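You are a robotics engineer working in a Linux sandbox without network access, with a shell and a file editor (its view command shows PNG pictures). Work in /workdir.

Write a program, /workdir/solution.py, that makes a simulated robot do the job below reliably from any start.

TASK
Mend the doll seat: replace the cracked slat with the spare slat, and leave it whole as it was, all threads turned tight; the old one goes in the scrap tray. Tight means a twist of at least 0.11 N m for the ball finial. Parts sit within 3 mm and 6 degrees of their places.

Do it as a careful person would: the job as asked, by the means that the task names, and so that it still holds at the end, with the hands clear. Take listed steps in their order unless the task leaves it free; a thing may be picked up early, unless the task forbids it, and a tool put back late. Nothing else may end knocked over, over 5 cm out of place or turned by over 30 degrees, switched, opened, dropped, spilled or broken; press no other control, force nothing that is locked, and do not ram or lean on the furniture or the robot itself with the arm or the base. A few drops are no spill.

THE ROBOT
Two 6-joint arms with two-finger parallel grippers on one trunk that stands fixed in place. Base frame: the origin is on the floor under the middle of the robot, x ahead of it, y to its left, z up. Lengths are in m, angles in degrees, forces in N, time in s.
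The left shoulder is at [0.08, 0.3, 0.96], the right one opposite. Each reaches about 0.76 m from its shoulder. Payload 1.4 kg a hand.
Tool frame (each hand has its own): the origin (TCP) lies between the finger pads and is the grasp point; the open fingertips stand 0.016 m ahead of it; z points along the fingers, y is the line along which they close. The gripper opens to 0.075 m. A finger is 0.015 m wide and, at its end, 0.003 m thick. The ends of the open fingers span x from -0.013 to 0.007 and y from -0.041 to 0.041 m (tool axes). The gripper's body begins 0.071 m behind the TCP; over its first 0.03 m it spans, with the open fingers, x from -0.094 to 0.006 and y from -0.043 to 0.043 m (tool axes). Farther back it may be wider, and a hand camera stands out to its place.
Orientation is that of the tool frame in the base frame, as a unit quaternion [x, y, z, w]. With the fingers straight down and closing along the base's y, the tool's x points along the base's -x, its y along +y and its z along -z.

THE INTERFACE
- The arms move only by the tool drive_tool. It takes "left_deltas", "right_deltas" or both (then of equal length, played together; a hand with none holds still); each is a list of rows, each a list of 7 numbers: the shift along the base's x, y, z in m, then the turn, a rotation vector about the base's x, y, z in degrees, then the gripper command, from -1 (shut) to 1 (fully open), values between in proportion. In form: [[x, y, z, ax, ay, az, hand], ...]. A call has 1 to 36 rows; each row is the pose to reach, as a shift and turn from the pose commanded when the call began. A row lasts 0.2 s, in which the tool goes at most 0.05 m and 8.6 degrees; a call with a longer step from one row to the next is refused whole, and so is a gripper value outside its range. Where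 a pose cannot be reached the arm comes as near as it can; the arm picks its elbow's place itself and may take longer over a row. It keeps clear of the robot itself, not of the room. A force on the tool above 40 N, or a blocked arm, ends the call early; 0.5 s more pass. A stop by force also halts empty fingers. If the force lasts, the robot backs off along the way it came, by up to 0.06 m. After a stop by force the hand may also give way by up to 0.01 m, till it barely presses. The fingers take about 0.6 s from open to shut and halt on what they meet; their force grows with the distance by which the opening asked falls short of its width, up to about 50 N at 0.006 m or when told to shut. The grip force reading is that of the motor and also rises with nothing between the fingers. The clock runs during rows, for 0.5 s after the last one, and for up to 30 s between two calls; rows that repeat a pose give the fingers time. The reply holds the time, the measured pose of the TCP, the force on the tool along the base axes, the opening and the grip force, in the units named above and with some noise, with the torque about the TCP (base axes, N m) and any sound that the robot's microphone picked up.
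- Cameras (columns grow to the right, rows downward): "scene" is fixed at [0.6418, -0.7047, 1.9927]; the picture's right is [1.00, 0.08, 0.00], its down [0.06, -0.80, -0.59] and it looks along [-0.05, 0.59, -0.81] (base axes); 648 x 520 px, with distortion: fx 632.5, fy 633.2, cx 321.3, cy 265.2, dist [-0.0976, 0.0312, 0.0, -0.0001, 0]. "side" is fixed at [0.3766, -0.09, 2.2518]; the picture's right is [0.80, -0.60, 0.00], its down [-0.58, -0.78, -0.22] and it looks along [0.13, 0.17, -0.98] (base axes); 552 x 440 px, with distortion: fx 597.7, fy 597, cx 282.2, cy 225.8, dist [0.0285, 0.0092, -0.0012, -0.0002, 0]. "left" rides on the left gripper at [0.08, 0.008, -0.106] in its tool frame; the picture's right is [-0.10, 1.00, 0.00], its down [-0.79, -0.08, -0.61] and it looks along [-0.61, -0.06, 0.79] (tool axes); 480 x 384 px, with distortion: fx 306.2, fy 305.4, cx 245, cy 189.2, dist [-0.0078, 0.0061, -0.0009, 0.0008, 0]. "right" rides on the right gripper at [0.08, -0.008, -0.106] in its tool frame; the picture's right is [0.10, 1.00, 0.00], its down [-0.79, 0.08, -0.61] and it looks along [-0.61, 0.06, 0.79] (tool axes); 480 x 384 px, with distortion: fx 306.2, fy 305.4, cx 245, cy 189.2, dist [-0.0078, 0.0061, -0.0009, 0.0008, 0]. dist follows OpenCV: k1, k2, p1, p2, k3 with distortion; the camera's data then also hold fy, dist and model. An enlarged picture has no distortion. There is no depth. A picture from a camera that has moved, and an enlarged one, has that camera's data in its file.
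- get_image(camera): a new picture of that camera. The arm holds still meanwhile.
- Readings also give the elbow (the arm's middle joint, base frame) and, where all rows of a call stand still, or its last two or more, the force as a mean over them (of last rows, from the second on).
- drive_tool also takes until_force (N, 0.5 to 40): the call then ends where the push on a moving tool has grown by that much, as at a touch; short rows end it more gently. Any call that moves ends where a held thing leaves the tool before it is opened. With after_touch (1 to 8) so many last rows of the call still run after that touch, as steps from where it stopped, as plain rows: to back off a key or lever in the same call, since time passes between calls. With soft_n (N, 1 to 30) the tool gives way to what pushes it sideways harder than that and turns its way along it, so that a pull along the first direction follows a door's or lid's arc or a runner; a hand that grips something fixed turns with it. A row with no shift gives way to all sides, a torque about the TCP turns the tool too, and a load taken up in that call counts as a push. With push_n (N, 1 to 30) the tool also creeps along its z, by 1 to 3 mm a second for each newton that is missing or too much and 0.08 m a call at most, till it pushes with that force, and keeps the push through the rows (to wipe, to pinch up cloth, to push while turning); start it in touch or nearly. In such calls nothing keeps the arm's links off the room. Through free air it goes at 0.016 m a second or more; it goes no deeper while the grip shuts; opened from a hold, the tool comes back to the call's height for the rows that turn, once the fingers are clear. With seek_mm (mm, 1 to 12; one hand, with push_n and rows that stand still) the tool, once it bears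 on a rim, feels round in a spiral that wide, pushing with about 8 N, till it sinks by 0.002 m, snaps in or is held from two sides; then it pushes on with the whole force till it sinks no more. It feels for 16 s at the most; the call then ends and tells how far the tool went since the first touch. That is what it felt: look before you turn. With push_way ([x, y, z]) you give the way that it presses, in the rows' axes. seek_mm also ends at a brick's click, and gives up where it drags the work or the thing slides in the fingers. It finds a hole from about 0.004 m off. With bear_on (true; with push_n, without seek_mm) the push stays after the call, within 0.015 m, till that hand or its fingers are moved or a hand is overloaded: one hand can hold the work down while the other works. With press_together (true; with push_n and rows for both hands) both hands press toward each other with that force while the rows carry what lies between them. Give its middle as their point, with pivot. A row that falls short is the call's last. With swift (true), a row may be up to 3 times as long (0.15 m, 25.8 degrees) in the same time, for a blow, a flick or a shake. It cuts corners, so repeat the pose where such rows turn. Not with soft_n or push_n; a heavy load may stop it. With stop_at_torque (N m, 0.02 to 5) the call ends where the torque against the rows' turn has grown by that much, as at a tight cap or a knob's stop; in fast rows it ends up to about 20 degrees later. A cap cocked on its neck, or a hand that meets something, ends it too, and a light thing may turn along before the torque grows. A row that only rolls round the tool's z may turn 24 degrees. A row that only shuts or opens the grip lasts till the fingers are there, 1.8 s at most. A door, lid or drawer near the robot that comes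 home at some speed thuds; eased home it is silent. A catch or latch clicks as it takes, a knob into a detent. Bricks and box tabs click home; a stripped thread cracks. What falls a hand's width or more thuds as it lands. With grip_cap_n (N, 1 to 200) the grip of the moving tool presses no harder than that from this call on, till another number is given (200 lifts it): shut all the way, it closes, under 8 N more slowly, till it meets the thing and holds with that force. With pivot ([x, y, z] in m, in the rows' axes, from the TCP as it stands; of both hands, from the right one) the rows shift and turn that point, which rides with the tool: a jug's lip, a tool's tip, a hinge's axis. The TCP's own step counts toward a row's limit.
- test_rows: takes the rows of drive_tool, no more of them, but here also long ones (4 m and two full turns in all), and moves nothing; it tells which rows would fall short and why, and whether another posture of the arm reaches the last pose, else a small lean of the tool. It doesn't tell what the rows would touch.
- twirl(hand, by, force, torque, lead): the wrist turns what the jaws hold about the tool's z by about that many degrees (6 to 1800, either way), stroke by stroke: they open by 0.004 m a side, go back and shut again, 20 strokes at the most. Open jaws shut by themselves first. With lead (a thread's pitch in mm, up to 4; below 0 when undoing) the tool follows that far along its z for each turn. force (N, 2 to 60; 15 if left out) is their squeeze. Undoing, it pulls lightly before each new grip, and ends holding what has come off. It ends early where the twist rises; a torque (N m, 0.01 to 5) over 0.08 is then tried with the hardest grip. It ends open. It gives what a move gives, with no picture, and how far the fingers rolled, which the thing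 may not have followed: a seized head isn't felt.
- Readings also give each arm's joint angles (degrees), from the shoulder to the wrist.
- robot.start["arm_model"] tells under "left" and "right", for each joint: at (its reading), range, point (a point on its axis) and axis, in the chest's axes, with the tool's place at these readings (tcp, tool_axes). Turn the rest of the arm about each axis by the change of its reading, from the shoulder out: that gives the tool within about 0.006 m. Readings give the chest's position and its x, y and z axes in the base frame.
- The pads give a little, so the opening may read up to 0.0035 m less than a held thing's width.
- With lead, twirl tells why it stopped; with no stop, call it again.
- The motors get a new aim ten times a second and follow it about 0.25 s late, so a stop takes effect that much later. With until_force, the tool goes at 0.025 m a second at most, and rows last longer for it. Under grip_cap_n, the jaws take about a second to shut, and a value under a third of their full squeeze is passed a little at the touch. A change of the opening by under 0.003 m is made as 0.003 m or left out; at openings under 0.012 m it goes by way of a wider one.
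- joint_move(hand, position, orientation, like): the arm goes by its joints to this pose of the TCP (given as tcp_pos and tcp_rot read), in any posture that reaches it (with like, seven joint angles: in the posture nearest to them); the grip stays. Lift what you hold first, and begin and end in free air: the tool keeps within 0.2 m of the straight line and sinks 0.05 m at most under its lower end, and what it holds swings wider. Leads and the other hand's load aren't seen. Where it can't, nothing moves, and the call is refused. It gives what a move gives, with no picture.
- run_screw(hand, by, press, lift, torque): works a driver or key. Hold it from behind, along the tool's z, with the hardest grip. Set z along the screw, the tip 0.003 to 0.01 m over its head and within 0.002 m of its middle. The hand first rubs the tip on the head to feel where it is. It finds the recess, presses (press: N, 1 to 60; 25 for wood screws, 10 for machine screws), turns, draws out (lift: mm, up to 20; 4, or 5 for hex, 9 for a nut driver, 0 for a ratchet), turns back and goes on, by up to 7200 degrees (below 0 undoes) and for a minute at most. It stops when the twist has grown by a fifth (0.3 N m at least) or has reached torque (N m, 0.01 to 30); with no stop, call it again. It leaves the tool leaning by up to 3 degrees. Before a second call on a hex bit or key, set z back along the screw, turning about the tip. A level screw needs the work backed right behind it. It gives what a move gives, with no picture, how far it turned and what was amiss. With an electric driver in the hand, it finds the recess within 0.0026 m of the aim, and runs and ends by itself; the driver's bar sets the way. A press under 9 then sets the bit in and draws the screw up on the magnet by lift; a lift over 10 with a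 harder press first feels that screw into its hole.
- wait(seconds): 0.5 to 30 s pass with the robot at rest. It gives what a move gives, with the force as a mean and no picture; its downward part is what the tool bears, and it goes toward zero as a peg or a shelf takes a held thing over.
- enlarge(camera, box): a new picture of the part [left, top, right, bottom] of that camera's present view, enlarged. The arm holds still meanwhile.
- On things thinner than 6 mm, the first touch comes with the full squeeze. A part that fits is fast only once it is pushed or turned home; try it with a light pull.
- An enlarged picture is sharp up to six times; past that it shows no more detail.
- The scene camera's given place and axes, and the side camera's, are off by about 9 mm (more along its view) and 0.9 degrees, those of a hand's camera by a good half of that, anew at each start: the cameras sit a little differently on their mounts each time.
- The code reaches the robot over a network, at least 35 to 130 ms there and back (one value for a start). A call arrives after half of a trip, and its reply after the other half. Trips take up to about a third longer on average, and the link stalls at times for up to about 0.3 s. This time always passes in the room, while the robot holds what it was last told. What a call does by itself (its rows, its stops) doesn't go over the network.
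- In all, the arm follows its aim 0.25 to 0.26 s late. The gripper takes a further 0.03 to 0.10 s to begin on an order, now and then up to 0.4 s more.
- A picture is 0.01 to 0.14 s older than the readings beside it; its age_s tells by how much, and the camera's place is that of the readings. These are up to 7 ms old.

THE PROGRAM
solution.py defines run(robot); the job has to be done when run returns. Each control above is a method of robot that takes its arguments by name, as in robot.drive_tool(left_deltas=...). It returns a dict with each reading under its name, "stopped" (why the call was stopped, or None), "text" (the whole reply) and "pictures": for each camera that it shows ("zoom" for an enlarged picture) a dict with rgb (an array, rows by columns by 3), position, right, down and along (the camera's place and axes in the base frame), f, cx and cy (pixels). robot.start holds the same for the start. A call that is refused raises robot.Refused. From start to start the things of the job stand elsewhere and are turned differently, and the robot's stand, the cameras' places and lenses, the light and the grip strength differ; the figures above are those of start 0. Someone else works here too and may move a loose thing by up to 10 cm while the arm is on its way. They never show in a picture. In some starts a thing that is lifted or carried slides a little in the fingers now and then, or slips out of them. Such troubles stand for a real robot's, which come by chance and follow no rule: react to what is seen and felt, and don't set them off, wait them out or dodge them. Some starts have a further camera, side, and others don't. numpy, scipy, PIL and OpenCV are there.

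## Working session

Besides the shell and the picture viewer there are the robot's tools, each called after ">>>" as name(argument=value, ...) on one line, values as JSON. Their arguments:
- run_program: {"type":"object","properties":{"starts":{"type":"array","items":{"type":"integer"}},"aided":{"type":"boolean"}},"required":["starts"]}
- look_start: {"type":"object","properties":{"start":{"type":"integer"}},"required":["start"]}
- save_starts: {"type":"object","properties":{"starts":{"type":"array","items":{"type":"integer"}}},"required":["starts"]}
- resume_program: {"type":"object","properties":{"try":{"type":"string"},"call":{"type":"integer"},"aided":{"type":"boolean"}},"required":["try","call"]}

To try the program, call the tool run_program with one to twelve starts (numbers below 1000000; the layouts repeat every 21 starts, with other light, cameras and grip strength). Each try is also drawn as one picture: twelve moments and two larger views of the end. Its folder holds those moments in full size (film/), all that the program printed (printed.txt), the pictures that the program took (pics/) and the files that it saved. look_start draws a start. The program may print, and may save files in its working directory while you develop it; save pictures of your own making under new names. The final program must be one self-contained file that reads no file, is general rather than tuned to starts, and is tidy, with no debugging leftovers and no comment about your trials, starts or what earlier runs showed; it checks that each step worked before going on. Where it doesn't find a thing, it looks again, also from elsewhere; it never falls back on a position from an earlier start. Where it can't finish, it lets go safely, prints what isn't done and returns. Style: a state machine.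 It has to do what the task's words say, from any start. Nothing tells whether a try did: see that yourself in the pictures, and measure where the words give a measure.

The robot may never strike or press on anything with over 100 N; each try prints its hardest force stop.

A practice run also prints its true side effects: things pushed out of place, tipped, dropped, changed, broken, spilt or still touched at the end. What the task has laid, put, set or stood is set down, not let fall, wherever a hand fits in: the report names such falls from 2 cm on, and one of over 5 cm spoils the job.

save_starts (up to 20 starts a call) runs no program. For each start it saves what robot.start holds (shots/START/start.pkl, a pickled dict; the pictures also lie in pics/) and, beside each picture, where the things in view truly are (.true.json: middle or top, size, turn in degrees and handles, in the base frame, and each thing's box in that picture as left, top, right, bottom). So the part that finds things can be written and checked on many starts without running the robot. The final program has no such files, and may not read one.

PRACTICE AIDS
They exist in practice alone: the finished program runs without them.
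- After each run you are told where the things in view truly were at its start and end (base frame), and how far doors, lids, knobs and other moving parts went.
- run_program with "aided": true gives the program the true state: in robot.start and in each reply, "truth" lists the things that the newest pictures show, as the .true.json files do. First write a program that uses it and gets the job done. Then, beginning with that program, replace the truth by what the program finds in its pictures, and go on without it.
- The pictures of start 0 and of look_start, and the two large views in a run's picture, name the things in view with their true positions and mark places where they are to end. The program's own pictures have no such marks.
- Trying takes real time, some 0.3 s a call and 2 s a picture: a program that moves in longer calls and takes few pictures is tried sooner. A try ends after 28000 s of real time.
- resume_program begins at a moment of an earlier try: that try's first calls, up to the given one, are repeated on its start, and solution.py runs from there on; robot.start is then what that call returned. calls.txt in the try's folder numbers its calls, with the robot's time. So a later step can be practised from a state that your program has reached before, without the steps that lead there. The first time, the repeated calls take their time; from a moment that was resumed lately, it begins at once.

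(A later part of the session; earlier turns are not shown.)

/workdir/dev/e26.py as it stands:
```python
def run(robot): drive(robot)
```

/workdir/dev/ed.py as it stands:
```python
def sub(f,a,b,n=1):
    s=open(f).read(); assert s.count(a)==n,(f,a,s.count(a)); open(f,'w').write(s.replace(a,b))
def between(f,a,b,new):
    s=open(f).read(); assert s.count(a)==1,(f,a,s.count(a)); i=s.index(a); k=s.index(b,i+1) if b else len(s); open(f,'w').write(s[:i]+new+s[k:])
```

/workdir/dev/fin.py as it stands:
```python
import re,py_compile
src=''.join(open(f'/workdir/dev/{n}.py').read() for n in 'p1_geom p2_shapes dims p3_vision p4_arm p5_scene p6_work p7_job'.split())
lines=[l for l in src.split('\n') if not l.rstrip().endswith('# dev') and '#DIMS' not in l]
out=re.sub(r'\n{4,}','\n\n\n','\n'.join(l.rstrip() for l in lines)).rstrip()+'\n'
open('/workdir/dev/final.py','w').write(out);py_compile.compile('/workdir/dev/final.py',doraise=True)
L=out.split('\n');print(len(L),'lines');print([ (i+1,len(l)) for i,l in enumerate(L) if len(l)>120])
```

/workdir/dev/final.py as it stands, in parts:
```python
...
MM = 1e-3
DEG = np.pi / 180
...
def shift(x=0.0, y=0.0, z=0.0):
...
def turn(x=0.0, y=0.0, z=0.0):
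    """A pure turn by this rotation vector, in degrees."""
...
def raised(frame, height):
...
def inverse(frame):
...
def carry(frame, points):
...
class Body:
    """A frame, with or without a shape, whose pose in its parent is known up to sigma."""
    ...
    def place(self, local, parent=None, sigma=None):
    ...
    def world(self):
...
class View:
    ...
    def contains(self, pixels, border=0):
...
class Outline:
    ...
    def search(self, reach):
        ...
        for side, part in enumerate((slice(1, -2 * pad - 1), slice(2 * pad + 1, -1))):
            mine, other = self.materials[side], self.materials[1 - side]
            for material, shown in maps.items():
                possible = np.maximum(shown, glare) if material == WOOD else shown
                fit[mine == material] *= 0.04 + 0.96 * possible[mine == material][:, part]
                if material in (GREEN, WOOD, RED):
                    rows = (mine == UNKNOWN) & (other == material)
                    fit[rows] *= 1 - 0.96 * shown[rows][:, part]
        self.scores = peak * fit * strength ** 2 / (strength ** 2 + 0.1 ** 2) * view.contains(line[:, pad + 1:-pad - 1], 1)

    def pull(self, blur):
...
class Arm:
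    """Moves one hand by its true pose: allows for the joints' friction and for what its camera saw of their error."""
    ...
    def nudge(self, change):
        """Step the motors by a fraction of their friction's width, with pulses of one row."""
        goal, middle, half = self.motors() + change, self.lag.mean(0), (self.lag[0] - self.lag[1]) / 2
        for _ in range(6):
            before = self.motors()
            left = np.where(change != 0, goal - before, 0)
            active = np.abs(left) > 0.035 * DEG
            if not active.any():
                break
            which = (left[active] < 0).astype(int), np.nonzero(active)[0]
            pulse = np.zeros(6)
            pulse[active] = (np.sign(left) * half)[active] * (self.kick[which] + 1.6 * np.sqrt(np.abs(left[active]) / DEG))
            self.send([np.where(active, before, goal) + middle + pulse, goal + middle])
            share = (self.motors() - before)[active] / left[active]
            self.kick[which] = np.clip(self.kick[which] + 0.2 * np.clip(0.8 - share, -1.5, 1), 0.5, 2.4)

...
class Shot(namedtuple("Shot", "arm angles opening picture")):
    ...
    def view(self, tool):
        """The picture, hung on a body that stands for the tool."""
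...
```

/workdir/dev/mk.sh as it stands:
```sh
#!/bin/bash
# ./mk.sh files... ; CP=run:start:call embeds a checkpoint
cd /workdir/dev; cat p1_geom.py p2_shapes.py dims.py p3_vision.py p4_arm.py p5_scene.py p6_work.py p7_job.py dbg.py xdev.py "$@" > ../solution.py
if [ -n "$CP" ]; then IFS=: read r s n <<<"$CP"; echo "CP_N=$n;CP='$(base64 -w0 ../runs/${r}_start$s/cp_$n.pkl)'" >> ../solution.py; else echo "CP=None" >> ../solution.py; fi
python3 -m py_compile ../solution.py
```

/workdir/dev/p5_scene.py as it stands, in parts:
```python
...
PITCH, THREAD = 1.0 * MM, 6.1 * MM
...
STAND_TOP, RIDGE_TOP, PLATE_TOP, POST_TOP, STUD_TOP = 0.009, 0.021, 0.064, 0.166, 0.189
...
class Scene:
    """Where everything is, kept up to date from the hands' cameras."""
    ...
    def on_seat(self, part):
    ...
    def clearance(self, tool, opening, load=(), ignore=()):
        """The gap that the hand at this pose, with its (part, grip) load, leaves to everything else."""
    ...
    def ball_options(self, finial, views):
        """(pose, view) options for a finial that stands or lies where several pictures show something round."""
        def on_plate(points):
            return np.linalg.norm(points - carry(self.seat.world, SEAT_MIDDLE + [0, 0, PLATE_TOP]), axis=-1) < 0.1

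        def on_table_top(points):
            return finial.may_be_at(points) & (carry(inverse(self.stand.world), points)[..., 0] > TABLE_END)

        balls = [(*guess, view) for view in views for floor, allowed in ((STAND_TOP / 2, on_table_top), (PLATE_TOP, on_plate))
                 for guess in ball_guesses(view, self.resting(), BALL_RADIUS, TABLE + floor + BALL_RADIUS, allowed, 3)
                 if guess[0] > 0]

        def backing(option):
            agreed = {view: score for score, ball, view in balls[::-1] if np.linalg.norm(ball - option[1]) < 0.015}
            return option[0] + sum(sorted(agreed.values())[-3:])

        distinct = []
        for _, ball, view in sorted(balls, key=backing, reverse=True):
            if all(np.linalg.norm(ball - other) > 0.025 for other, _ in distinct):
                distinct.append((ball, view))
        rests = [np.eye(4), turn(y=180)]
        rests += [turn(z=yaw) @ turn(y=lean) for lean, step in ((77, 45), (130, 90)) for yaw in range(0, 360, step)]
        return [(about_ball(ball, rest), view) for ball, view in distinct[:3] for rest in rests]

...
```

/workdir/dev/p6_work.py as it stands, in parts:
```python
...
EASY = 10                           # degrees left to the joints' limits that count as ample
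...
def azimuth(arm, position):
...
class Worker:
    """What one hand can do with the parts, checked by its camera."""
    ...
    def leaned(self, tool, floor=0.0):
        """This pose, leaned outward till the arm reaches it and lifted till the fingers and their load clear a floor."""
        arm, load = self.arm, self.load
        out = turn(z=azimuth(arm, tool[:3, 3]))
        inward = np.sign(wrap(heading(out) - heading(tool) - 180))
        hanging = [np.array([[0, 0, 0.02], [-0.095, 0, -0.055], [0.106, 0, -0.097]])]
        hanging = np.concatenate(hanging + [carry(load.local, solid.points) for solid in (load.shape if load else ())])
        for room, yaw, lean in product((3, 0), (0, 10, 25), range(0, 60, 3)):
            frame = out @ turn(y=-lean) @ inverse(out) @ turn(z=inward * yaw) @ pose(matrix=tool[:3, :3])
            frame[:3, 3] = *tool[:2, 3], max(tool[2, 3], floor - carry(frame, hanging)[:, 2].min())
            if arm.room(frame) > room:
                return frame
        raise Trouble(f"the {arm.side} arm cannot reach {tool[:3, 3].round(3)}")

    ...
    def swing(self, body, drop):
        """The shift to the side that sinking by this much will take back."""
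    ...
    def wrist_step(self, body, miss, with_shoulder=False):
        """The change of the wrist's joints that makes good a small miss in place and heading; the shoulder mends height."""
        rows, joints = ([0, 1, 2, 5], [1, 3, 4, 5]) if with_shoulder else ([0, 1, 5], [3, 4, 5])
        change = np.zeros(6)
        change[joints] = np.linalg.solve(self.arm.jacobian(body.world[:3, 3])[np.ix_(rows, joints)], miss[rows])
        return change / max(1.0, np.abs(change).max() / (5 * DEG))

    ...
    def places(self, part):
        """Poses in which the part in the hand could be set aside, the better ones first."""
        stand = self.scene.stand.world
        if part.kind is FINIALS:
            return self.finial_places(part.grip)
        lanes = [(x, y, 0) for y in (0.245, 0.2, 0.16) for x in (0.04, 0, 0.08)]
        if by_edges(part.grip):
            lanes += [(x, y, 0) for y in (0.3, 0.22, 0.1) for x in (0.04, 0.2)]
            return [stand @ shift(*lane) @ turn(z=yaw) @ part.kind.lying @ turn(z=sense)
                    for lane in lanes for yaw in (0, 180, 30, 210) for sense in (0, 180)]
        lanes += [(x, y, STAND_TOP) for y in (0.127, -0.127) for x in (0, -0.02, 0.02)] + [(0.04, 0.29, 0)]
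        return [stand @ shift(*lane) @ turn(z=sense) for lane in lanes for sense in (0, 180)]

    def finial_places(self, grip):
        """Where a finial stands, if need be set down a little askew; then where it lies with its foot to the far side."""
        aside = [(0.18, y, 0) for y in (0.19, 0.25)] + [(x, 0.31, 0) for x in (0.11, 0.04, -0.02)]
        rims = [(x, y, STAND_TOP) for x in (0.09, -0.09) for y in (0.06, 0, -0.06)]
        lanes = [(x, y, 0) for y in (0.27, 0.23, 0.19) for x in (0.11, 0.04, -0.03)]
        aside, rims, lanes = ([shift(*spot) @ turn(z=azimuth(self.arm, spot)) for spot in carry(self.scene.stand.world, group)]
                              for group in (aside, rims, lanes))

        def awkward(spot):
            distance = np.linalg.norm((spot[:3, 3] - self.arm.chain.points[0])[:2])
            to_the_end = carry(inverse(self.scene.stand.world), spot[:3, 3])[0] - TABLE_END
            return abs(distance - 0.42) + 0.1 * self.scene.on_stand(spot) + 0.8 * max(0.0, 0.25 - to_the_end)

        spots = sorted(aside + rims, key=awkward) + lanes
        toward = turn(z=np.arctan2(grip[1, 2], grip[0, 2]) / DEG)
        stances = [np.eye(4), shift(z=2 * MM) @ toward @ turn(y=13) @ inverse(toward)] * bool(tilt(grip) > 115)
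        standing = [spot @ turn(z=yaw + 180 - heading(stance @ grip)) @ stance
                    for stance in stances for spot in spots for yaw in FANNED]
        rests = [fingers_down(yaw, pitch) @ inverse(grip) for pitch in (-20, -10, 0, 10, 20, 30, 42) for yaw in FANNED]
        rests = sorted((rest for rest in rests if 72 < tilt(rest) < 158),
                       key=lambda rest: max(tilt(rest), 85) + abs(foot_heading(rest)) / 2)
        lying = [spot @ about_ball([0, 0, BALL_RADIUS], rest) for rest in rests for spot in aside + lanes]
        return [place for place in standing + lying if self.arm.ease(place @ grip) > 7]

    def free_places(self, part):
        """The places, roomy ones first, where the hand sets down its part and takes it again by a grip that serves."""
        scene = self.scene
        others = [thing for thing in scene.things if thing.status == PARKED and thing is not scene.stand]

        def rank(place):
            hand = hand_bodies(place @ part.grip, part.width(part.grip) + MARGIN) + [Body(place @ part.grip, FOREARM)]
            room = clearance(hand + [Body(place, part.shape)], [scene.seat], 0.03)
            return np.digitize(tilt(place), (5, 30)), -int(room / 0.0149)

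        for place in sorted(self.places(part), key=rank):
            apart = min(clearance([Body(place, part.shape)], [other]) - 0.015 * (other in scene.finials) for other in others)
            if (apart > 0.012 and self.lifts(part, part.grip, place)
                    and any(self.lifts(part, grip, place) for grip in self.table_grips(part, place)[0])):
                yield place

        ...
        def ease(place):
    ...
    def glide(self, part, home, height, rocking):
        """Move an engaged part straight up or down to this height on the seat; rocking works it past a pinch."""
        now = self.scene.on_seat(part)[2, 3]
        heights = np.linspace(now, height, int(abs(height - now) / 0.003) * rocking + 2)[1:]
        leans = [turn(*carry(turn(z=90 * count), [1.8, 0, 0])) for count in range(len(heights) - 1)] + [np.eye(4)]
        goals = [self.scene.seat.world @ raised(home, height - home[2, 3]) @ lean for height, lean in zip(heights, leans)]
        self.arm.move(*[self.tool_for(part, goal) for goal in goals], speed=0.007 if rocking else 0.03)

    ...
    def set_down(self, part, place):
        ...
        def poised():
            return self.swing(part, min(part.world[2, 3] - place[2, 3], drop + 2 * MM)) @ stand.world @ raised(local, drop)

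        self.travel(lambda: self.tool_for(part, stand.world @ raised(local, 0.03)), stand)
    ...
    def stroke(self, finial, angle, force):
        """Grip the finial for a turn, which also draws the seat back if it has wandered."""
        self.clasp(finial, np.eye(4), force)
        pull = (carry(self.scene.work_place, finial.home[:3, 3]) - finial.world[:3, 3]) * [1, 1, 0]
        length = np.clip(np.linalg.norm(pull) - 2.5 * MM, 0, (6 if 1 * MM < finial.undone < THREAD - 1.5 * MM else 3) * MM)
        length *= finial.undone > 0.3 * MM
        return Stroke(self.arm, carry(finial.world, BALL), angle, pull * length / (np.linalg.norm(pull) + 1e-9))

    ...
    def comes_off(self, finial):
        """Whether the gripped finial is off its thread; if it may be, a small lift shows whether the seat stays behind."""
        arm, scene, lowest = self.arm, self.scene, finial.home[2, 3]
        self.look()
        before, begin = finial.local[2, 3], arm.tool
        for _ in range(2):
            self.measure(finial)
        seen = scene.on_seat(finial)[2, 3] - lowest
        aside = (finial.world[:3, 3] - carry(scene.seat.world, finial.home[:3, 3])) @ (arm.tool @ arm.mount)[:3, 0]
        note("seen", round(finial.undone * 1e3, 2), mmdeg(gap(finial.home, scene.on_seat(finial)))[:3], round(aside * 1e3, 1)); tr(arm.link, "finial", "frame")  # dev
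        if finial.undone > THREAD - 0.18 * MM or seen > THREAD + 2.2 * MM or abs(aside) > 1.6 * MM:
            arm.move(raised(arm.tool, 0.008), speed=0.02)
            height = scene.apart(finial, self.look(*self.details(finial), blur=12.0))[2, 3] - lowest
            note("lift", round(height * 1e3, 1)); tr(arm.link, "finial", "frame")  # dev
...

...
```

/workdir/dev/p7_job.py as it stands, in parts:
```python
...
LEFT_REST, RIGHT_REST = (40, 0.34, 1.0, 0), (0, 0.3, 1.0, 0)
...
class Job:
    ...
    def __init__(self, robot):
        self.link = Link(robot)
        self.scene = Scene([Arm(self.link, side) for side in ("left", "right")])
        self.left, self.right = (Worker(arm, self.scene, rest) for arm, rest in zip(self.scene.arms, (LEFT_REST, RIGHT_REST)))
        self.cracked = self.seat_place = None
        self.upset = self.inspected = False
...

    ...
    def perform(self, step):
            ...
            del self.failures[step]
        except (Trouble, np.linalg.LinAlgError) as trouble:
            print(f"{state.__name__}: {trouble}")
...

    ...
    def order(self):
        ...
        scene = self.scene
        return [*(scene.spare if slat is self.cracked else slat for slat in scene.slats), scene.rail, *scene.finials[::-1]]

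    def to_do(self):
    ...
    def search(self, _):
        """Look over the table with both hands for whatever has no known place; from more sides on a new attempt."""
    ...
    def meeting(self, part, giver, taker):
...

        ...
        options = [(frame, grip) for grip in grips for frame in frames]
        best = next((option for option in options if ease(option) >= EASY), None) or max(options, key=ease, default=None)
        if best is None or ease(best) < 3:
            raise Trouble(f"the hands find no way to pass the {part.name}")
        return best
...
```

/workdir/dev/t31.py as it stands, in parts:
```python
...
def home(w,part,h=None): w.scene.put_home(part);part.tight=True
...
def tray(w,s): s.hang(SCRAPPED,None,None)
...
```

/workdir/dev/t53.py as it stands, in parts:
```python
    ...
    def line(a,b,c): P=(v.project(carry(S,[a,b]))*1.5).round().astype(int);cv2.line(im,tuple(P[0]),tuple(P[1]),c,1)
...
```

```bash
cd /workdir/runs; for d in 068_start* 069_start*; do echo -n "$d: "; awk '/## cp/{if(n)printf "%d ",n; n=0} /PECK/{n++} END{print ""}' $d/log.txt | tr '\n' ' '; echo -n " | sunk "; awk '/## cp/{if(n)printf "%d ",n; n=0} / sunk /{n++} END{print ""}' $d/log.txt; done
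```

```text
068_start44: 2 2   | sunk 1 1 1 1 
068_start45:   | sunk 1 1 1 1 
068_start46:   | sunk 
068_start47: 4 2   | sunk 2 1 2 1 1 
068_start48: 2 2   | sunk 1 1 1 1 
068_start49: 2 2   | sunk 1 1 1 1 
068_start50: 3 2   | sunk 1 1 1 1 
068_start51: 5 2   | sunk 1 1 1 1 
068_start52: 2 2   | sunk 1 1 1 1 
068_start53: 2 2   | sunk 1 1 1 1 
068_start54: 2 2   | sunk 1 1 1 1 
068_start55: 4 2   | sunk 1 1 1 3 
069_start45: 2 7 7 2   | sunk 2 1 1 1 
069_start46: 3 3   | sunk 1 1 1 1 
069_start56: 2 2   | sunk 1 1 1 1 
069_start57: 3 2   | sunk 1 1 1 1 
069_start58: 4 4 2   | sunk 1 1 1 1 
069_start59: 3 2   | sunk 1 1 1 1 
069_start60: 2 2   | sunk 1 1 1 1 
069_start61: 2 3   | sunk 1 1 1 1 
069_start62: 2 2   | sunk 1 1 1 1 
069_start63: 2 2   | sunk 1 1 1 1 
069_start64: 2 2   | sunk 1 1 1 1 
069_start65: 2 2   | sunk 1 1 1 1 
```

```bash
cd /workdir/dev; python3 - <<'E'
from ed import *
sub('p3_vision.py',"""        self.scores = peak * fit * strength ** 2 / (strength ** 2 + 0.1 ** 2) * view.contains(line[:, pad + 1:-pad - 1], 1)
""","""        inside = view.contains(line[:, pad + 1:-pad - 1], 1)
        self.scores = peak * fit * strength ** 2 / (strength ** 2 + 0.1 ** 2) * inside
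""")
sub('p4_arm.py',"""            pulse = np.zeros(6)
            pulse[active] = (np.sign(left) * half)[active] * (self.kick[which] + 1.6 * np.sqrt(np.abs(left[active]) / DEG))
""","""            pulse, strength = np.zeros(6), self.kick[which] + 1.6 * np.sqrt(np.abs(left[active]) / DEG)
            pulse[active] = (np.sign(left) * half)[active] * strength
""")
sub('p5_scene.py',"""        balls = [(*guess, view) for view in views for floor, allowed in ((STAND_TOP / 2, on_table_top), (PLATE_TOP, on_plate))
""","""        floors = (STAND_TOP / 2, on_table_top), (PLATE_TOP, on_plate)
        balls = [(*guess, view) for view in views for floor, allowed in floors
""")
f='p6_work.py'
sub(f,"This pose, leaned outward till the arm reaches it and lifted till the fingers and their load clear a floor.","This pose, leaned outward till the arm reaches it and lifted till the hand and its load clear a floor.")
sub(f,"The change of the wrist's joints that makes good a small miss in place and heading; the shoulder mends height.","The change of the wrist that makes good a small miss in place and heading; the shoulder mends height.")
sub(f,"Where a finial stands, if need be set down a little askew; then where it lies with its foot to the far side.","Where a finial stands, if need be set down a little askew; then where it lies with its foot outward.")
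sub(f,"""        aside, rims, lanes = ([shift(*spot) @ turn(z=azimuth(self.arm, spot)) for spot in carry(self.scene.stand.world, group)]
""","""        stand = self.scene.stand.world
        aside, rims, lanes = ([shift(*spot) @ turn(z=azimuth(self.arm, spot)) for spot in carry(stand, group)]
""")
sub(f,"to_the_end = carry(inverse(self.scene.stand.world), spot[:3, 3])","to_the_end = carry(inverse(stand), spot[:3, 3])")
sub(f,"""            apart = min(clearance([Body(place, part.shape)], [other]) - 0.015 * (other in scene.finials) for other in others)
""","""            apart = min(clearance([Body(place, part.shape)], [other]) - 0.015 * (other in scene.finials)
                        for other in others)
""")
sub(f,"""        now = self.scene.on_seat(part)[2, 3]
""","""        seat, now = self.scene.seat.world, self.scene.on_seat(part)[2, 3]
""")
sub(f,"goals = [self.scene.seat.world @ raised(home, height - home[2, 3]) @ lean for height, lean in zip(heights, leans)]","goals = [seat @ raised(home, level - home[2, 3]) @ lean for level, lean in zip(heights, leans)]")
sub(f,"""            return self.swing(part, min(part.world[2, 3] - place[2, 3], drop + 2 * MM)) @ stand.world @ raised(local, drop)
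""","""            to_go = min(part.world[2, 3] - place[2, 3], drop + 2 * MM)
            return self.swing(part, to_go) @ stand.world @ raised(local, drop)
""")
sub(f,"""        length = np.clip(np.linalg.norm(pull) - 2.5 * MM, 0, (6 if 1 * MM < finial.undone < THREAD - 1.5 * MM else 3) * MM)
        length *= finial.undone > 0.3 * MM
""","""        most = (6 if 1 * MM < finial.undone < THREAD - 1.5 * MM else 3) * MM * (finial.undone > 0.3 * MM)
        length = np.clip(np.linalg.norm(pull) - 2.5 * MM, 0, most)
""")
sub(f,"Whether the gripped finial is off its thread; if it may be, a small lift shows whether the seat stays behind.","Whether the gripped finial is off its thread; if it may be, a small lift shows whether the seat stays.")
f='p7_job.py'
sub(f,"""        self.scene = Scene([Arm(self.link, side) for side in ("left", "right")])
        self.left, self.right = (Worker(arm, self.scene, rest) for arm, rest in zip(self.scene.arms, (LEFT_REST, RIGHT_REST)))
""","""        left, right = Arm(self.link, "left"), Arm(self.link, "right")
        self.scene = Scene([left, right])
        self.left, self.right = Worker(left, self.scene, LEFT_REST), Worker(right, self.scene, RIGHT_REST)
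""")
sub(f,"""        return [*(scene.spare if slat is self.cracked else slat for slat in scene.slats), scene.rail, *scene.finials[::-1]]
""","""        slats = [scene.spare if slat is self.cracked else slat for slat in scene.slats]
        return [*slats, scene.rail, *scene.finials[::-1]]
""")
sub(f,"""        best = next((option for option in options if ease(option) >= EASY), None) or max(options, key=ease, default=None)
""","""        best = next((option for option in options if ease(option) >= EASY), None)
        best = best or max(options, key=ease, default=None)
""")
s=open('p1_geom.py').read()
doc='''"""Mend the doll seat: swap the cracked slat for the spare, and put the cracked one in the scrap tray.

The job is a state machine (class Job). Its usual way is

    search -> find_crack -> draw_near
    -> remove, park         for both finials, the top rail and the slats above the cracked one
    -> remove, hand_over, scrap     for the cracked slat
    -> fetch, fit           for the spare slat, the other slats and the top rail
    -> fetch, fit, tighten  for both finials
    -> put_back -> inspect

Each state checks its own result. Trouble leads to recover, and on to whichever state the parts then call for.

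The joints' readings are millimetres and degrees off, so the hands are guided by their own cameras: models of the
things are fitted to the edges in each picture, which gives the hand's pose together with theirs.
"""

'''
doc=doc.replace("""    -> remove, park         for both""","""    -> remove, park                 for both""").replace("""    -> fetch, fit           for""","""    -> fetch, fit                   for""").replace("""    -> fetch, fit, tighten  for""","""    -> fetch, fit, tighten          for""")
open('p1_geom.py','w').write(doc+s)
E
./mk.sh e26.py; python3 fin.py; head -20 final.py; cat > lint.py <<'E'
import ast,re,builtins,symtable
src=open('/workdir/dev/final.py').read();t=ast.parse(src)
names=[n.id for n in ast.walk(t) if isinstance(n,ast.Name) and isinstance(n.ctx,ast.Load)];attrs=[n.attr for n in ast.walk(t) if isinstance(n,ast.Attribute) and isinstance(n.ctx,ast.Load)]
top=symtable.symtable(src,'f','exec');G={s.get_name() for s in top.get_symbols() if s.is_assigned() or s.is_imported()}
print('unused globals',[g for g in G if g not in names])
def walk(tb):
    for s in tb.get_symbols():
        if s.is_global() and s.get_name() not in G and not hasattr(builtins,s.get_name()): print('undefined',tb.get_name(),s.get_name())
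    for c in tb.get_children(): walk(c)
walk(top)
for c in t.body:
    if isinstance(c,ast.ClassDef):
        print(*[f'unused method {c.name}.{f.name}\n' for f in c.body if isinstance(f,ast.FunctionDef) and f.name not in attrs and not f.name.startswith('__')],end='')
print('unused attrs',{n.attr for n in ast.walk(t) if isinstance(n,ast.Attribute) and isinstance(n.ctx,ast.Store)}-set(attrs))
for f in ast.walk(t):
    if isinstance(f,ast.FunctionDef):
        ld={n.id for n in ast.walk(f) if isinstance(n,ast.Name) and isinstance(n.ctx,ast.Load)}
        st={n.id for n in ast.walk(f) if isinstance(n,ast.Name) and isinstance(n.ctx,ast.Store)}|{a.arg for a in f.args.args}
        u=st-ld-{'_','self'}
        if u: print('unused locals',f.name,u)
print([l for l in src.split('\n') if re.search(r'truth|\bdev\b|start \d|open\(|pickle',l) and 'lower_and' not in l])
E
python3 lint.py
```

```text
2593 lines
[]
"""Mend the doll seat: swap the cracked slat for the spare, and put the cracked one in the scrap tray.

The job is a state machine (class Job). Its usual way is

    search -> find_crack -> draw_near
    -> remove, park                 for both finials, the top rail and the slats above the cracked one
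    -> remove, hand_over, scrap     for the cracked slat
    -> fetch, fit                   for the spare slat, the other slats and the top rail
    -> fetch, fit, tighten          for both finials
    -> put_back -> inspect

Each state checks its own result. Trouble leads to recover, and on to whichever state the parts then call for.

The joints' readings are millimetres and degrees off, so the hands are guided by their own cameras: models of the
things are fitted to the edges in each picture, which gives the hand's pose together with theirs.
"""

from collections import Counter, namedtuple
from dataclasses import dataclass
from functools import partial
unused globals []
unused attrs set()
unused locals guesses {'score'}
[]
```

```bash
cd /workdir/dev; python3 - <<'E'
from ed import *
sub('p7_job.py',"except (Trouble, np.linalg.LinAlgError) as trouble:","except (Trouble, ValueError) as trouble:")
E
python3 -c "import numpy as np;print(issubclass(np.linalg.LinAlgError,ValueError))"; ./mk.sh e26.py; cp ../solution.py /tmp/sol_t31.py; cat t54.py; (timeout 550 python3 t54.py 0 > /tmp/o0.txt 2>&1 & timeout 550 python3 t54.py 1 > /tmp/o1.txt 2>&1; wait); cut -c1-220 /tmp/o0.txt /tmp/o1.txt | head -50
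```

```text
True
exec(open('t31.py').read().split("if __name__")[0])
out=[]
def sd(w,part,place):
    tool=place@part.grip;L=inverse(w.scene.stand.world)
    out.append(f"{''.join(x[0] for x in part.name.split())}{(carry(L,place[:3,3])[:2]*1e3).round().astype(int).tolist()}r{round(w.reach(part.grip,[place]))}")
    set_down(w,part,place)
Worker.set_down=sd
for n in range(int(sys.argv[1]),21,2):
    out.clear();r=play(n,0);print(n,r[0],len(r[2]),*out,r[3] or '',flush=True)
0 True 29 rf[-20, 310]r25 lf[40, 310]r71 tr[40, 245]r34 ts[40, 200]r35 ms[40, 160]r36 ss[0, 127]r39 
2 True 27 rf[180, 190]r23 lf[180, 250]r64 tr[40, 245]r28 ts[40, 200]r33 ms[40, 160]r33 
4 True 29 rf[180, 190]r39 lf[40, 310]r62 tr[40, 245]r50 ts[40, 200]r53 ms[40, 160]r44 ss[0, 127]r49 
6 True 27 rf[180, 190]r26 lf[180, 250]r65 tr[40, 245]r26 ts[40, 200]r25 ms[40, 160]r25 
8 True 29 rf[180, 190]r33 lf[180, 250]r41 tr[40, 245]r44 ts[40, 200]r46 ms[40, 160]r48 ss[0, 127]r56 
10 True 29 rf[180, 190]r34 lf[180, 250]r71 tr[40, 245]r35 ts[40, 200]r35 ms[40, 160]r36 ss[0, 127]r51 
12 True 27 rf[90, 60]r60 lf[180, 190]r66 tr[40, 200]r30 ts[40, 160]r35 ms[0, 127]r30 
14 True 27 rf[180, 190]r41 lf[180, 250]r61 tr[40, 245]r32 ts[40, 200]r36 ms[40, 160]r37 
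16 True 29 rf[180, 190]r33 lf[40, 310]r70 tr[40, 245]r50 ts[40, 200]r53 ms[40, 160]r51 ss[0, 127]r56 
18 True 29 rf[180, 190]r37 lf[40, 310]r29 tr[40, 245]r47 ts[40, 200]r49 ms[40, 160]r48 ss[0, 127]r53 
20 True 27 rf[90, 60]r58 lf[180, 190]r61 tr[40, 245]r28 ts[40, 200]r40 ms[40, 160]r46 
1 True 29 rf[180, 190]r50 lf[40, 310]r62 tr[40, 245]r54 ts[40, 200]r57 ms[40, 160]r50 ss[0, 127]r54 
3 True 27 rf[180, 190]r24 lf[40, 310]r64 tr[40, 245]r44 ts[40, 200]r53 ms[40, 160]r59 
5 True 29 rf[180, 190]r35 lf[180, 250]r43 tr[40, 245]r41 ts[40, 200]r43 ms[40, 160]r45 ss[0, 127]r55 
7 True 29 rf[180, 190]r38 lf[180, 250]r64 tr[40, 245]r37 ts[40, 200]r38 ms[40, 160]r39 ss[0, 127]r51 
9 True 29 rf[180, 190]r40 lf[40, 310]r58 tr[40, 245]r52 ts[40, 200]r50 ms[40, 160]r41 ss[0, 127]r49 
11 True 27 rf[180, 190]r34 lf[180, 250]r70 tr[40, 245]r33 ts[40, 200]r34 ms[40, 160]r35 
13 True 29 rf[180, 250]r27 lf[40, 310]r72 tr[40, 245]r40 ts[40, 200]r42 ms[40, 160]r43 ss[0, 127]r27 
15 True 27 rf[-20, 310]r23 lf[180, 190]r19 tr[40, 245]r43 ts[40, 200]r51 ms[40, 160]r53 
17 True 30 rf[90, 60]r51 lf[180, 250]r54 tr[40, 245]r30 ts[40, 200]r29 ms[40, 160]r30 ss[-20, 127]r39 
19 True 29 rf[90, 0]r32 lf[110, 310]r61 tr[40, 245]r23 ts[40, 200]r23 ms[40, 160]r22 ss[0, 127]r49 
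```

```bash
cd /workdir/dev; python3 fin.py; cp final.py ../solution.py; mkdir -p ../bak16; cp p[1-7]*.py dims.py xdev.py final.py ../bak16/
```

```text
2593 lines
[]
```

>>> run_program(starts=[66,67,68,69,70,71,72,73,74,75,76,77])

```text
start 66: the program ran to its end; ended at 2147 s after 1423 calls; force stops 0; side effects: none; picture: runs/071_start66/film.png
truly, at the start (base frame, m): doll seat frame middle [0.446, 0.089, 0.815], turned -19.0 degrees; spare slat middle [0.291, 0.289, 0.746], turned -40.0 degrees; back slat middle [0.465, 0.145, 0.835], turned -19.0 degrees; back slat middle [0.465, 0.145, 0.869], turned -19.0 degrees; top rail middle [0.465, 0.145, 0.903], turned -19.0 degrees; ball finial middle [0.396, 0.168, 0.916], turned -19.0 degrees; ball finial middle [0.533, 0.122, 0.916], turned -19.0 degrees; cracked slat middle [0.465, 0.145, 0.801], turned -19.0 degrees; scrap top [0.737, -0.176, 0.724], turned -66.0 degrees; slat stand middle [0.311, 0.312, 0.73], turned -40.0 degrees; scrap tray middle [0.737, -0.176, 0.737], turned -66.0 degrees
truly, at the end (base frame, m): doll seat frame middle [0.45, 0.102, 0.815], turned -22.0 degrees; spare slat middle [0.472, 0.156, 0.801], turned -22.0 degrees; back slat middle [0.471, 0.156, 0.835], turned -22.0 degrees; back slat middle [0.471, 0.157, 0.869], turned -22.0 degrees; top rail middle [0.471, 0.157, 0.903], turned -21.0 degrees; ball finial middle [0.404, 0.183, 0.916], turned 82.0 degrees; ball finial middle [0.538, 0.13, 0.916], turned 0.0 degrees; cracked slat middle [0.758, -0.184, 0.728], turned 79.0 degrees; scrap top [0.737, -0.176, 0.724], turned -66.0 degrees; slat stand middle [0.311, 0.313, 0.73], turned -40.0 degrees
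park: the left arm cannot reach [0.577 0.349 0.766]
scrap: the scrap tray is not to be seen
Done: the seat is mended.

start 67: the program ran to its end; ended at 2282 s after 1450 calls; force stops 0; side effects: none; picture: runs/071_start67/film.png
truly, at the start (base frame, m): doll seat frame middle [0.444, 0.078, 0.815], turned 2.0 degrees; spare slat middle [0.199, 0.287, 0.746], turned -37.0 degrees; back slat middle [0.442, 0.137, 0.835], turned 2.0 degrees; back slat middle [0.442, 0.137, 0.869], turned 2.0 degrees; top rail middle [0.442, 0.137, 0.903], turned 2.0 degrees; ball finial middle [0.37, 0.134, 0.916], turned 2.0 degrees; ball finial middle [0.514, 0.14, 0.916], turned 2.0 degrees; cracked slat middle [0.442, 0.137, 0.801], turned 2.0 degrees; scrap top [0.636, -0.122, 0.724], turned -56.0 degrees; slat stand middle [0.216, 0.311, 0.73], turned -37.0 degrees; scrap tray middle [0.636, -0.122, 0.737], turned -56.0 degrees
truly, at the end (base frame, m): doll seat frame middle [0.451, 0.087, 0.815], turned 4.0 degrees; spare slat middle [0.446, 0.145, 0.801], turned 4.0 degrees; back slat middle [0.447, 0.145, 0.835], turned 4.0 degrees; back slat middle [0.447, 0.145, 0.869], turned 4.0 degrees; top rail middle [0.446, 0.145, 0.903], turned 4.0 degrees; ball finial middle [0.375, 0.141, 0.916], turned 102.0 degrees; ball finial middle [0.519, 0.151, 0.916], turned 68.0 degrees; cracked slat middle [0.654, -0.134, 0.741], turned 120.0 degrees; scrap top [0.634, -0.124, 0.724], turned -55.0 degrees; slat stand middle [0.217, 0.311, 0.73], turned -36.0 degrees; scrap tray middle [0.634, -0.124, 0.737], turned -55.0 degrees
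Done: the seat is mended.

start 68: the program ran to its end; ended at 2123 s after 1442 calls; force stops 0; side effects: none; picture: runs/071_start68/film.png
truly, at the start (base frame, m): doll seat frame middle [0.385, 0.087, 0.815], turned -16.0 degrees; spare slat middle [0.209, 0.315, 0.746], turned -54.0 degrees; back slat middle [0.401, 0.144, 0.835], turned -16.0 degrees; back slat middle [0.401, 0.144, 0.869], turned -16.0 degrees; top rail middle [0.401, 0.144, 0.903], turned -16.0 degrees; ball finial middle [0.332, 0.164, 0.916], turned -16.0 degrees; ball finial middle [0.471, 0.124, 0.916], turned -16.0 degrees; cracked slat middle [0.401, 0.144, 0.801], turned -16.0 degrees; scrap top [0.601, -0.091, 0.724], turned -34.0 degrees; slat stand middle [0.233, 0.332, 0.73], turned -54.0 degrees; scrap tray middle [0.601, -0.091, 0.737], turned -34.0 degrees
truly, at the end (base frame, m): 
Done: the seat is mended.

start 69: the program ran to its end; ended at 1815 s after 1156 calls; force stops 0; side effects: none; picture: runs/071_start69/film.png
truly, at the start (base frame, m): doll seat frame middle [0.484, 0.177, 0.815], turned 4.0 degrees; spare slat middle [0.235, 0.44, 0.746], turned -61.0 degrees; back slat middle [0.48, 0.236, 0.835], turned 4.0 degrees; back slat middle [0.48, 0.236, 0.869], turned 4.0 degrees; top rail middle [0.48, 0.236, 0.903], turned 4.0 degrees; ball finial middle [0.408, 0.231, 0.916], turned 4.0 degrees; ball finial middle [0.552, 0.241, 0.916], turned 4.0 degrees; cracked slat middle [0.48, 0.236, 0.801], turned 4.0 degrees; scrap top [0.676, -0.037, 0.724], turned -77.0 degrees; slat stand middle [0.262, 0.455, 0.73], turned -61.0 degrees; scrap tray middle [0.676, -0.037, 0.737], turned -77.0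 degrees
truly, at the end (base frame, m): doll seat frame middle [0.498, 0.196, 0.815], turned 6.0 degrees; spare slat middle [0.492, 0.254, 0.801], turned 6.0 degrees; back slat middle [0.491, 0.254, 0.835], turned 6.0 degrees; back slat middle [0.492, 0.254, 0.878], turned 6.0 degrees; top rail middle [0.476, 0.585, 0.731], turned 121.0 degrees; ball finial middle [0.512, 0.392, 0.735], turned 42.0 degrees; ball finial middle [0.558, 0.42, 0.735], turned 36.0 degrees; cracked slat middle [0.698, -0.049, 0.728], turned 107.0 degrees; scrap top [0.676, -0.037, 0.724], turned -77.0 degrees; slat stand middle [0.262, 0.455, 0.73], turned -60.0 degrees
park: the left arm was stopped: stopped in row 6 (left hand): the held thing left the tool; the commanded pose is now the measured one
fetch: the left arm was stopped: stopped in row 7 (left hand): the held thing left the tool; the commanded pose is now the measured one
hand_over: the hands find no way to pass the top rail
hand_over: the hands find no way to pass the top rail
hand_over: the hands find no way to pass the top rail
hand_over: the hands find no way to pass the top rail
hand_over: the hands find no way to pass the top rail
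Not done: the top rail is not in its place; the right finial is not in its place; the left finial is not in its place; the right finial is not tight; the left finial is not tight

start 70: the program ran to its end; ended at 2216 s after 1590 calls; force stops 0; side effects: none; picture: runs/071_start70/film.png
truly, at the start (base frame, m): doll seat frame middle [0.445, 0.078, 0.815], turned -17.0 degrees; spare slat middle [0.194, 0.344, 0.746], turned -53.0 degrees; back slat middle [0.463, 0.134, 0.835], turned -17.0 degrees; back slat middle [0.463, 0.134, 0.869], turned -17.0 degrees; top rail middle [0.463, 0.134, 0.903], turned -17.0 degrees; ball finial middle [0.394, 0.156, 0.916], turned -17.0 degrees; ball finial middle [0.532, 0.113, 0.916], turned -17.0 degrees; cracked slat middle [0.463, 0.134, 0.801], turned -17.0 degrees; scrap top [0.646, -0.096, 0.724], turned -84.0 degrees; slat stand middle [0.218, 0.362, 0.73], turned -53.0 degrees; scrap tray middle [0.646, -0.096, 0.737], turned -84.0 degrees
truly, at the end (base frame, m): doll seat frame middle [0.45, 0.083, 0.815], turned -18.0 degrees; spare slat middle [0.467, 0.14, 0.801], turned -18.0 degrees; back slat middle [0.468, 0.14, 0.835], turned -17.0 degrees; back slat middle [0.467, 0.14, 0.869], turned -18.0 degrees; top rail middle [0.467, 0.139, 0.903], turned -17.0 degrees; ball finial middle [0.399, 0.161, 0.916], turned 74.0 degrees; ball finial middle [0.536, 0.118, 0.916], turned 26.0 degrees; cracked slat middle [0.661, -0.111, 0.728], turned 107.0 degrees; scrap top [0.654, -0.093, 0.724], turned -83.0 degrees; slat stand middle [0.219, 0.363, 0.73], turned -53.0 degrees; scrap tray middle [0.654, -0.093, 0.737], turned -83.0 degrees
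Done: the seat is mended.

start 71: the program ran to its end; ended at 2049 s after 1363 calls; force stops 0; side effects: none; picture: runs/071_start71/film.png
truly, at the start (base frame, m): doll seat frame middle [0.371, 0.044, 0.815], turned -8.0 degrees; spare slat middle [0.217, 0.318, 0.746], turned -47.0 degrees; back slat middle [0.379, 0.103, 0.835], turned -8.0 degrees; back slat middle [0.379, 0.103, 0.869], turned -8.0 degrees; top rail middle [0.379, 0.103, 0.903], turned -8.0 degrees; ball finial middle [0.308, 0.113, 0.916], turned -8.0 degrees; ball finial middle [0.451, 0.092, 0.916], turned -8.0 degrees; cracked slat middle [0.379, 0.103, 0.801], turned -8.0 degrees; scrap top [0.601, -0.12, 0.724], turned -50.0 degrees; slat stand middle [0.239, 0.339, 0.73], turned -47.0 degrees; scrap tray middle [0.601, -0.12, 0.737], turned -50.0 degrees
truly, at the end (base frame, m): 
Done: the seat is mended.

start 72: the program ran to its end; ended at 2198 s after 1500 calls; force stops 0; side effects: none; picture: runs/071_start72/film.png
truly, at the start (base frame, m): doll seat frame middle [0.404, 0.051, 0.815], turned -10.0 degrees; spare slat middle [0.196, 0.278, 0.746], turned -32.0 degrees; back slat middle [0.414, 0.109, 0.835], turned -10.0 degrees; back slat middle [0.414, 0.109, 0.869], turned -10.0 degrees; top rail middle [0.414, 0.109, 0.903], turned -10.0 degrees; ball finial middle [0.343, 0.121, 0.916], turned -10.0 degrees; ball finial middle [0.485, 0.096, 0.916], turned -10.0 degrees; cracked slat middle [0.414, 0.109, 0.801], turned -10.0 degrees; scrap top [0.622, -0.154, 0.724], turned -61.0 degrees; slat stand middle [0.212, 0.304, 0.73], turned -32.0 degrees; scrap tray middle [0.622, -0.154, 0.737], turned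 -61.0 degrees
truly, at the end (base frame, m): doll seat frame middle [0.411, 0.072, 0.815], turned -13.0 degrees; spare slat middle [0.424, 0.13, 0.801], turned -13.0 degrees; back slat middle [0.424, 0.13, 0.835], turned -13.0 degrees; back slat middle [0.423, 0.13, 0.869], turned -13.0 degrees; top rail middle [0.423, 0.129, 0.903], turned -13.0 degrees; ball finial middle [0.353, 0.146, 0.916], turned 97.0 degrees; ball finial middle [0.494, 0.114, 0.916], turned 63.0 degrees; cracked slat middle [0.636, -0.158, 0.741], turned 119.0 degrees; scrap top [0.622, -0.154, 0.724], turned -61.0 degrees; slat stand middle [0.212, 0.304, 0.73], turned -32.0 degrees; scrap tray middle [0.622, -0.154, 0.737], turned -61.0 degrees
Done: the seat is mended.

start 73: the program ran to its end; ended at 2303 s after 1657 calls; force stops 0; side effects: none; picture: runs/071_start73/film.png
truly, at the start (base frame, m): doll seat frame middle [0.393, 0.081, 0.815], turned -80.0 degrees; spare slat middle [0.201, 0.386, 0.746], turned -48.0 degrees; back slat middle [0.451, 0.091, 0.835], turned -80.0 degrees; back slat middle [0.451, 0.091, 0.869], turned -80.0 degrees; top rail middle [0.451, 0.091, 0.903], turned -80.0 degrees; ball finial middle [0.438, 0.162, 0.916], turned -80.0 degrees; ball finial middle [0.464, 0.021, 0.916], turned -80.0 degrees; cracked slat middle [0.451, 0.091, 0.801], turned -80.0 degrees; scrap top [0.671, -0.062, 0.724], turned -37.0 degrees; slat stand middle [0.224, 0.406, 0.73], turned -48.0 degrees; scrap tray middle [0.671, -0.062, 0.737], turned -37.0 degrees
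truly, at the end (base frame, m): doll seat frame middle [0.401, 0.062, 0.815], turned -66.0 degrees; spare slat middle [0.454, 0.086, 0.801], turned -66.0 degrees; back slat middle [0.454, 0.086, 0.835], turned -66.0 degrees; back slat middle [0.454, 0.086, 0.869], turned -66.0 degrees; top rail middle [0.454, 0.087, 0.903], turned -66.0 degrees; ball finial middle [0.425, 0.152, 0.916], turned 8.0 degrees; ball finial middle [0.484, 0.021, 0.916], turned -46.0 degrees; cracked slat middle [0.677, -0.058, 0.728], turned 114.0 degrees; scrap top [0.671, -0.062, 0.724], turned -37.0 degrees; slat stand middle [0.224, 0.407, 0.73], turned -48.0 degrees
Done: the seat is mended.

start 74: the program ran to its end; ended at 2148 s after 1408 calls; force stops 0; side effects: none; picture: runs/071_start74/film.png
truly, at the start (base frame, m): doll seat frame middle [0.436, 0.141, 0.815], turned -60.0 degrees; spare slat middle [0.209, 0.38, 0.746], turned -54.0 degrees; back slat middle [0.487, 0.171, 0.835], turned -60.0 degrees; back slat middle [0.487, 0.171, 0.869], turned -60.0 degrees; top rail middle [0.487, 0.171, 0.903], turned -60.0 degrees; ball finial middle [0.451, 0.233, 0.916], turned -60.0 degrees; ball finial middle [0.524, 0.109, 0.916], turned -60.0 degrees; cracked slat middle [0.487, 0.171, 0.801], turned -60.0 degrees; scrap top [0.664, -0.035, 0.724], turned -7.0 degrees; slat stand middle [0.233, 0.398, 0.73], turned -54.0 degrees; scrap tray middle [0.664, -0.035, 0.737], turned -7.0 degrees
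truly, at the end (base frame, m): doll seat frame middle [0.436, 0.145, 0.815], turned -61.0 degrees; spare slat middle [0.488, 0.173, 0.801], turned -62.0 degrees; back slat middle [0.488, 0.173, 0.835], turned -62.0 degrees; back slat middle [0.488, 0.173, 0.869], turned -62.0 degrees; top rail middle [0.488, 0.174, 0.903], turned -62.0 degrees; ball finial middle [0.454, 0.237, 0.916], turned 47.0 degrees; ball finial middle [0.523, 0.11, 0.916], turned -17.0 degrees; cracked slat middle [0.662, -0.036, 0.728], turned 113.0 degrees; scrap top [0.665, -0.035, 0.724], turned -7.0 degrees; slat stand middle [0.234, 0.398, 0.73], turned -54.0 degrees
Done: the seat is mended.

start 75: the program ran to its end; ended at 2206 s after 1553 calls; force stops 0; side effects: none; picture: runs/071_start75/film.png
truly, at the start (base frame, m): doll seat frame middle [0.456, 0.121, 0.815], turned -70.0 degrees; spare slat middle [0.311, 0.411, 0.746], turned -58.0 degrees; back slat middle [0.512, 0.141, 0.835], turned -70.0 degrees; back slat middle [0.512, 0.141, 0.869], turned -70.0 degrees; top rail middle [0.512, 0.141, 0.903], turned -70.0 degrees; ball finial middle [0.487, 0.209, 0.916], turned -70.0 degrees; ball finial middle [0.537, 0.073, 0.916], turned -70.0 degrees; cracked slat middle [0.512, 0.141, 0.801], turned -70.0 degrees; scrap top [0.715, 0.013, 0.724], turned -45.0 degrees; slat stand middle [0.336, 0.427, 0.73], turned -58.0 degrees
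truly, at the end (base frame, m): doll seat frame middle [0.458, 0.121, 0.815], turned -64.0 degrees; spare slat middle [0.511, 0.146, 0.801], turned -64.0 degrees; back slat middle [0.511, 0.146, 0.835], turned -64.0 degrees; back slat middle [0.511, 0.146, 0.869], turned -64.0 degrees; top rail middle [0.511, 0.146, 0.903], turned -64.0 degrees; ball finial middle [0.479, 0.211, 0.916], turned 64.0 degrees; ball finial middle [0.542, 0.082, 0.916], turned -77.0 degrees; cracked slat middle [0.704, 0.003, 0.728], turned 112.0 degrees; scrap top [0.707, 0.01, 0.724], turned -43.0 degrees; slat stand middle [0.337, 0.427, 0.73], turned -58.0 degrees
Done: the seat is mended.

start 76: the program ran to its end; ended at 2235 s after 1541 calls; force stops 0; side effects: none; picture: runs/071_start76/film.png
truly, at the start (base frame, m): doll seat frame middle [0.411, 0.13, 0.815], turned -63.0 degrees; spare slat middle [0.21, 0.308, 0.746], turned -60.0 degrees; back slat middle [0.464, 0.157, 0.835], turned -63.0 degrees; back slat middle [0.464, 0.157, 0.869], turned -63.0 degrees; top rail middle [0.464, 0.157, 0.903], turned -63.0 degrees; ball finial middle [0.431, 0.221, 0.916], turned -63.0 degrees; ball finial middle [0.497, 0.094, 0.916], turned -63.0 degrees; cracked slat middle [0.464, 0.157, 0.801], turned -63.0 degrees; scrap top [0.632, -0.151, 0.724], turned -40.0 degrees; slat stand middle [0.236, 0.323, 0.73], turned -60.0 degrees; scrap tray middle [0.632, -0.151, 0.737], turned -40.0 degrees
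truly, at the end (base frame, m): doll seat frame middle [0.416, 0.127, 0.815], turned -58.0 degrees; spare slat middle [0.466, 0.158, 0.801], turned -58.0 degrees; back slat middle [0.466, 0.158, 0.835], turned -58.0 degrees; back slat middle [0.466, 0.158, 0.869], turned -58.0 degrees; top rail middle [0.466, 0.158, 0.903], turned -58.0 degrees; ball finial middle [0.428, 0.219, 0.916], turned -98.0 degrees; ball finial middle [0.504, 0.097, 0.916], turned -9.0 degrees; cracked slat middle [0.627, -0.183, 0.728], turned 118.0 degrees; scrap top [0.631, -0.153, 0.724], turned -40.0 degrees; slat stand middle [0.237, 0.324, 0.73], turned -59.0 degrees; scrap tray middle [0.631, -0.153, 0.737], turned -40.0 degrees
Done: the seat is mended.

start 77: the program ran to its end; ended at 2005 s after 1360 calls; force stops 0; side effects: none; picture: runs/071_start77/film.png
truly, at the start (base frame, m): doll seat frame middle [0.436, 0.119, 0.815], turned -87.0 degrees; spare slat middle [0.27, 0.366, 0.746], turned -61.0 degrees; back slat middle [0.495, 0.122, 0.835], turned -87.0 degrees; back slat middle [0.495, 0.122, 0.869], turned -87.0 degrees; top rail middle [0.495, 0.122, 0.903], turned -87.0 degrees; ball finial middle [0.492, 0.194, 0.916], turned -87.0 degrees; ball finial middle [0.498, 0.05, 0.916], turned -87.0 degrees; cracked slat middle [0.495, 0.122, 0.801], turned -87.0 degrees; scrap top [0.691, -0.104, 0.724], turned -23.0 degrees; slat stand middle [0.296, 0.381, 0.73], turned -61.0 degrees; scrap tray middle [0.691, -0.104, 0.737], turned -23.0 degrees
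truly, at the end (base frame, m): doll seat frame middle [0.429, 0.106, 0.815], turned -75.0 degrees; spare slat middle [0.486, 0.12, 0.801], turned -75.0 degrees; back slat middle [0.486, 0.12, 0.835], turned -75.0 degrees; back slat middle [0.486, 0.121, 0.869], turned -75.0 degrees; top rail middle [0.485, 0.121, 0.903], turned -75.0 degrees; ball finial middle [0.468, 0.191, 0.916], turned 12.0 degrees; ball finial middle [0.504, 0.051, 0.916], turned -29.0 degrees; cracked slat middle [0.698, -0.097, 0.728], turned 106.0 degrees; scrap top [0.69, -0.104, 0.724], turned -23.0 degrees; slat stand middle [0.297, 0.381, 0.73], turned -61.0 degrees
Done: the seat is mended.
```

```bash
cd /workdir; cmp solution.py dev/final.py && echo same; ls runs/071_start69 runs/071_start69/film; tail -3 runs/071_start69/calls.txt | cut -c1-200; grep -n "left the tool" runs/071_start69/calls.txt | cut -c1-200
```

```text
same
runs/071_start69:
calls.txt
film
film.png
pics
printed.txt
solution.py

runs/071_start69/film:
00_0s.png
01_37s.png
02_128s.png
03_186s.png
04_274s.png
05_436s.png
06_603s.png
07_949s.png
08_1109s.png
09_1295s.png
10_1598s.png
11_1815s.png
1154 1812.6 s drive_tool
1155 1814.2 s drive_tool
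1156 1815.1 s joint_move
```

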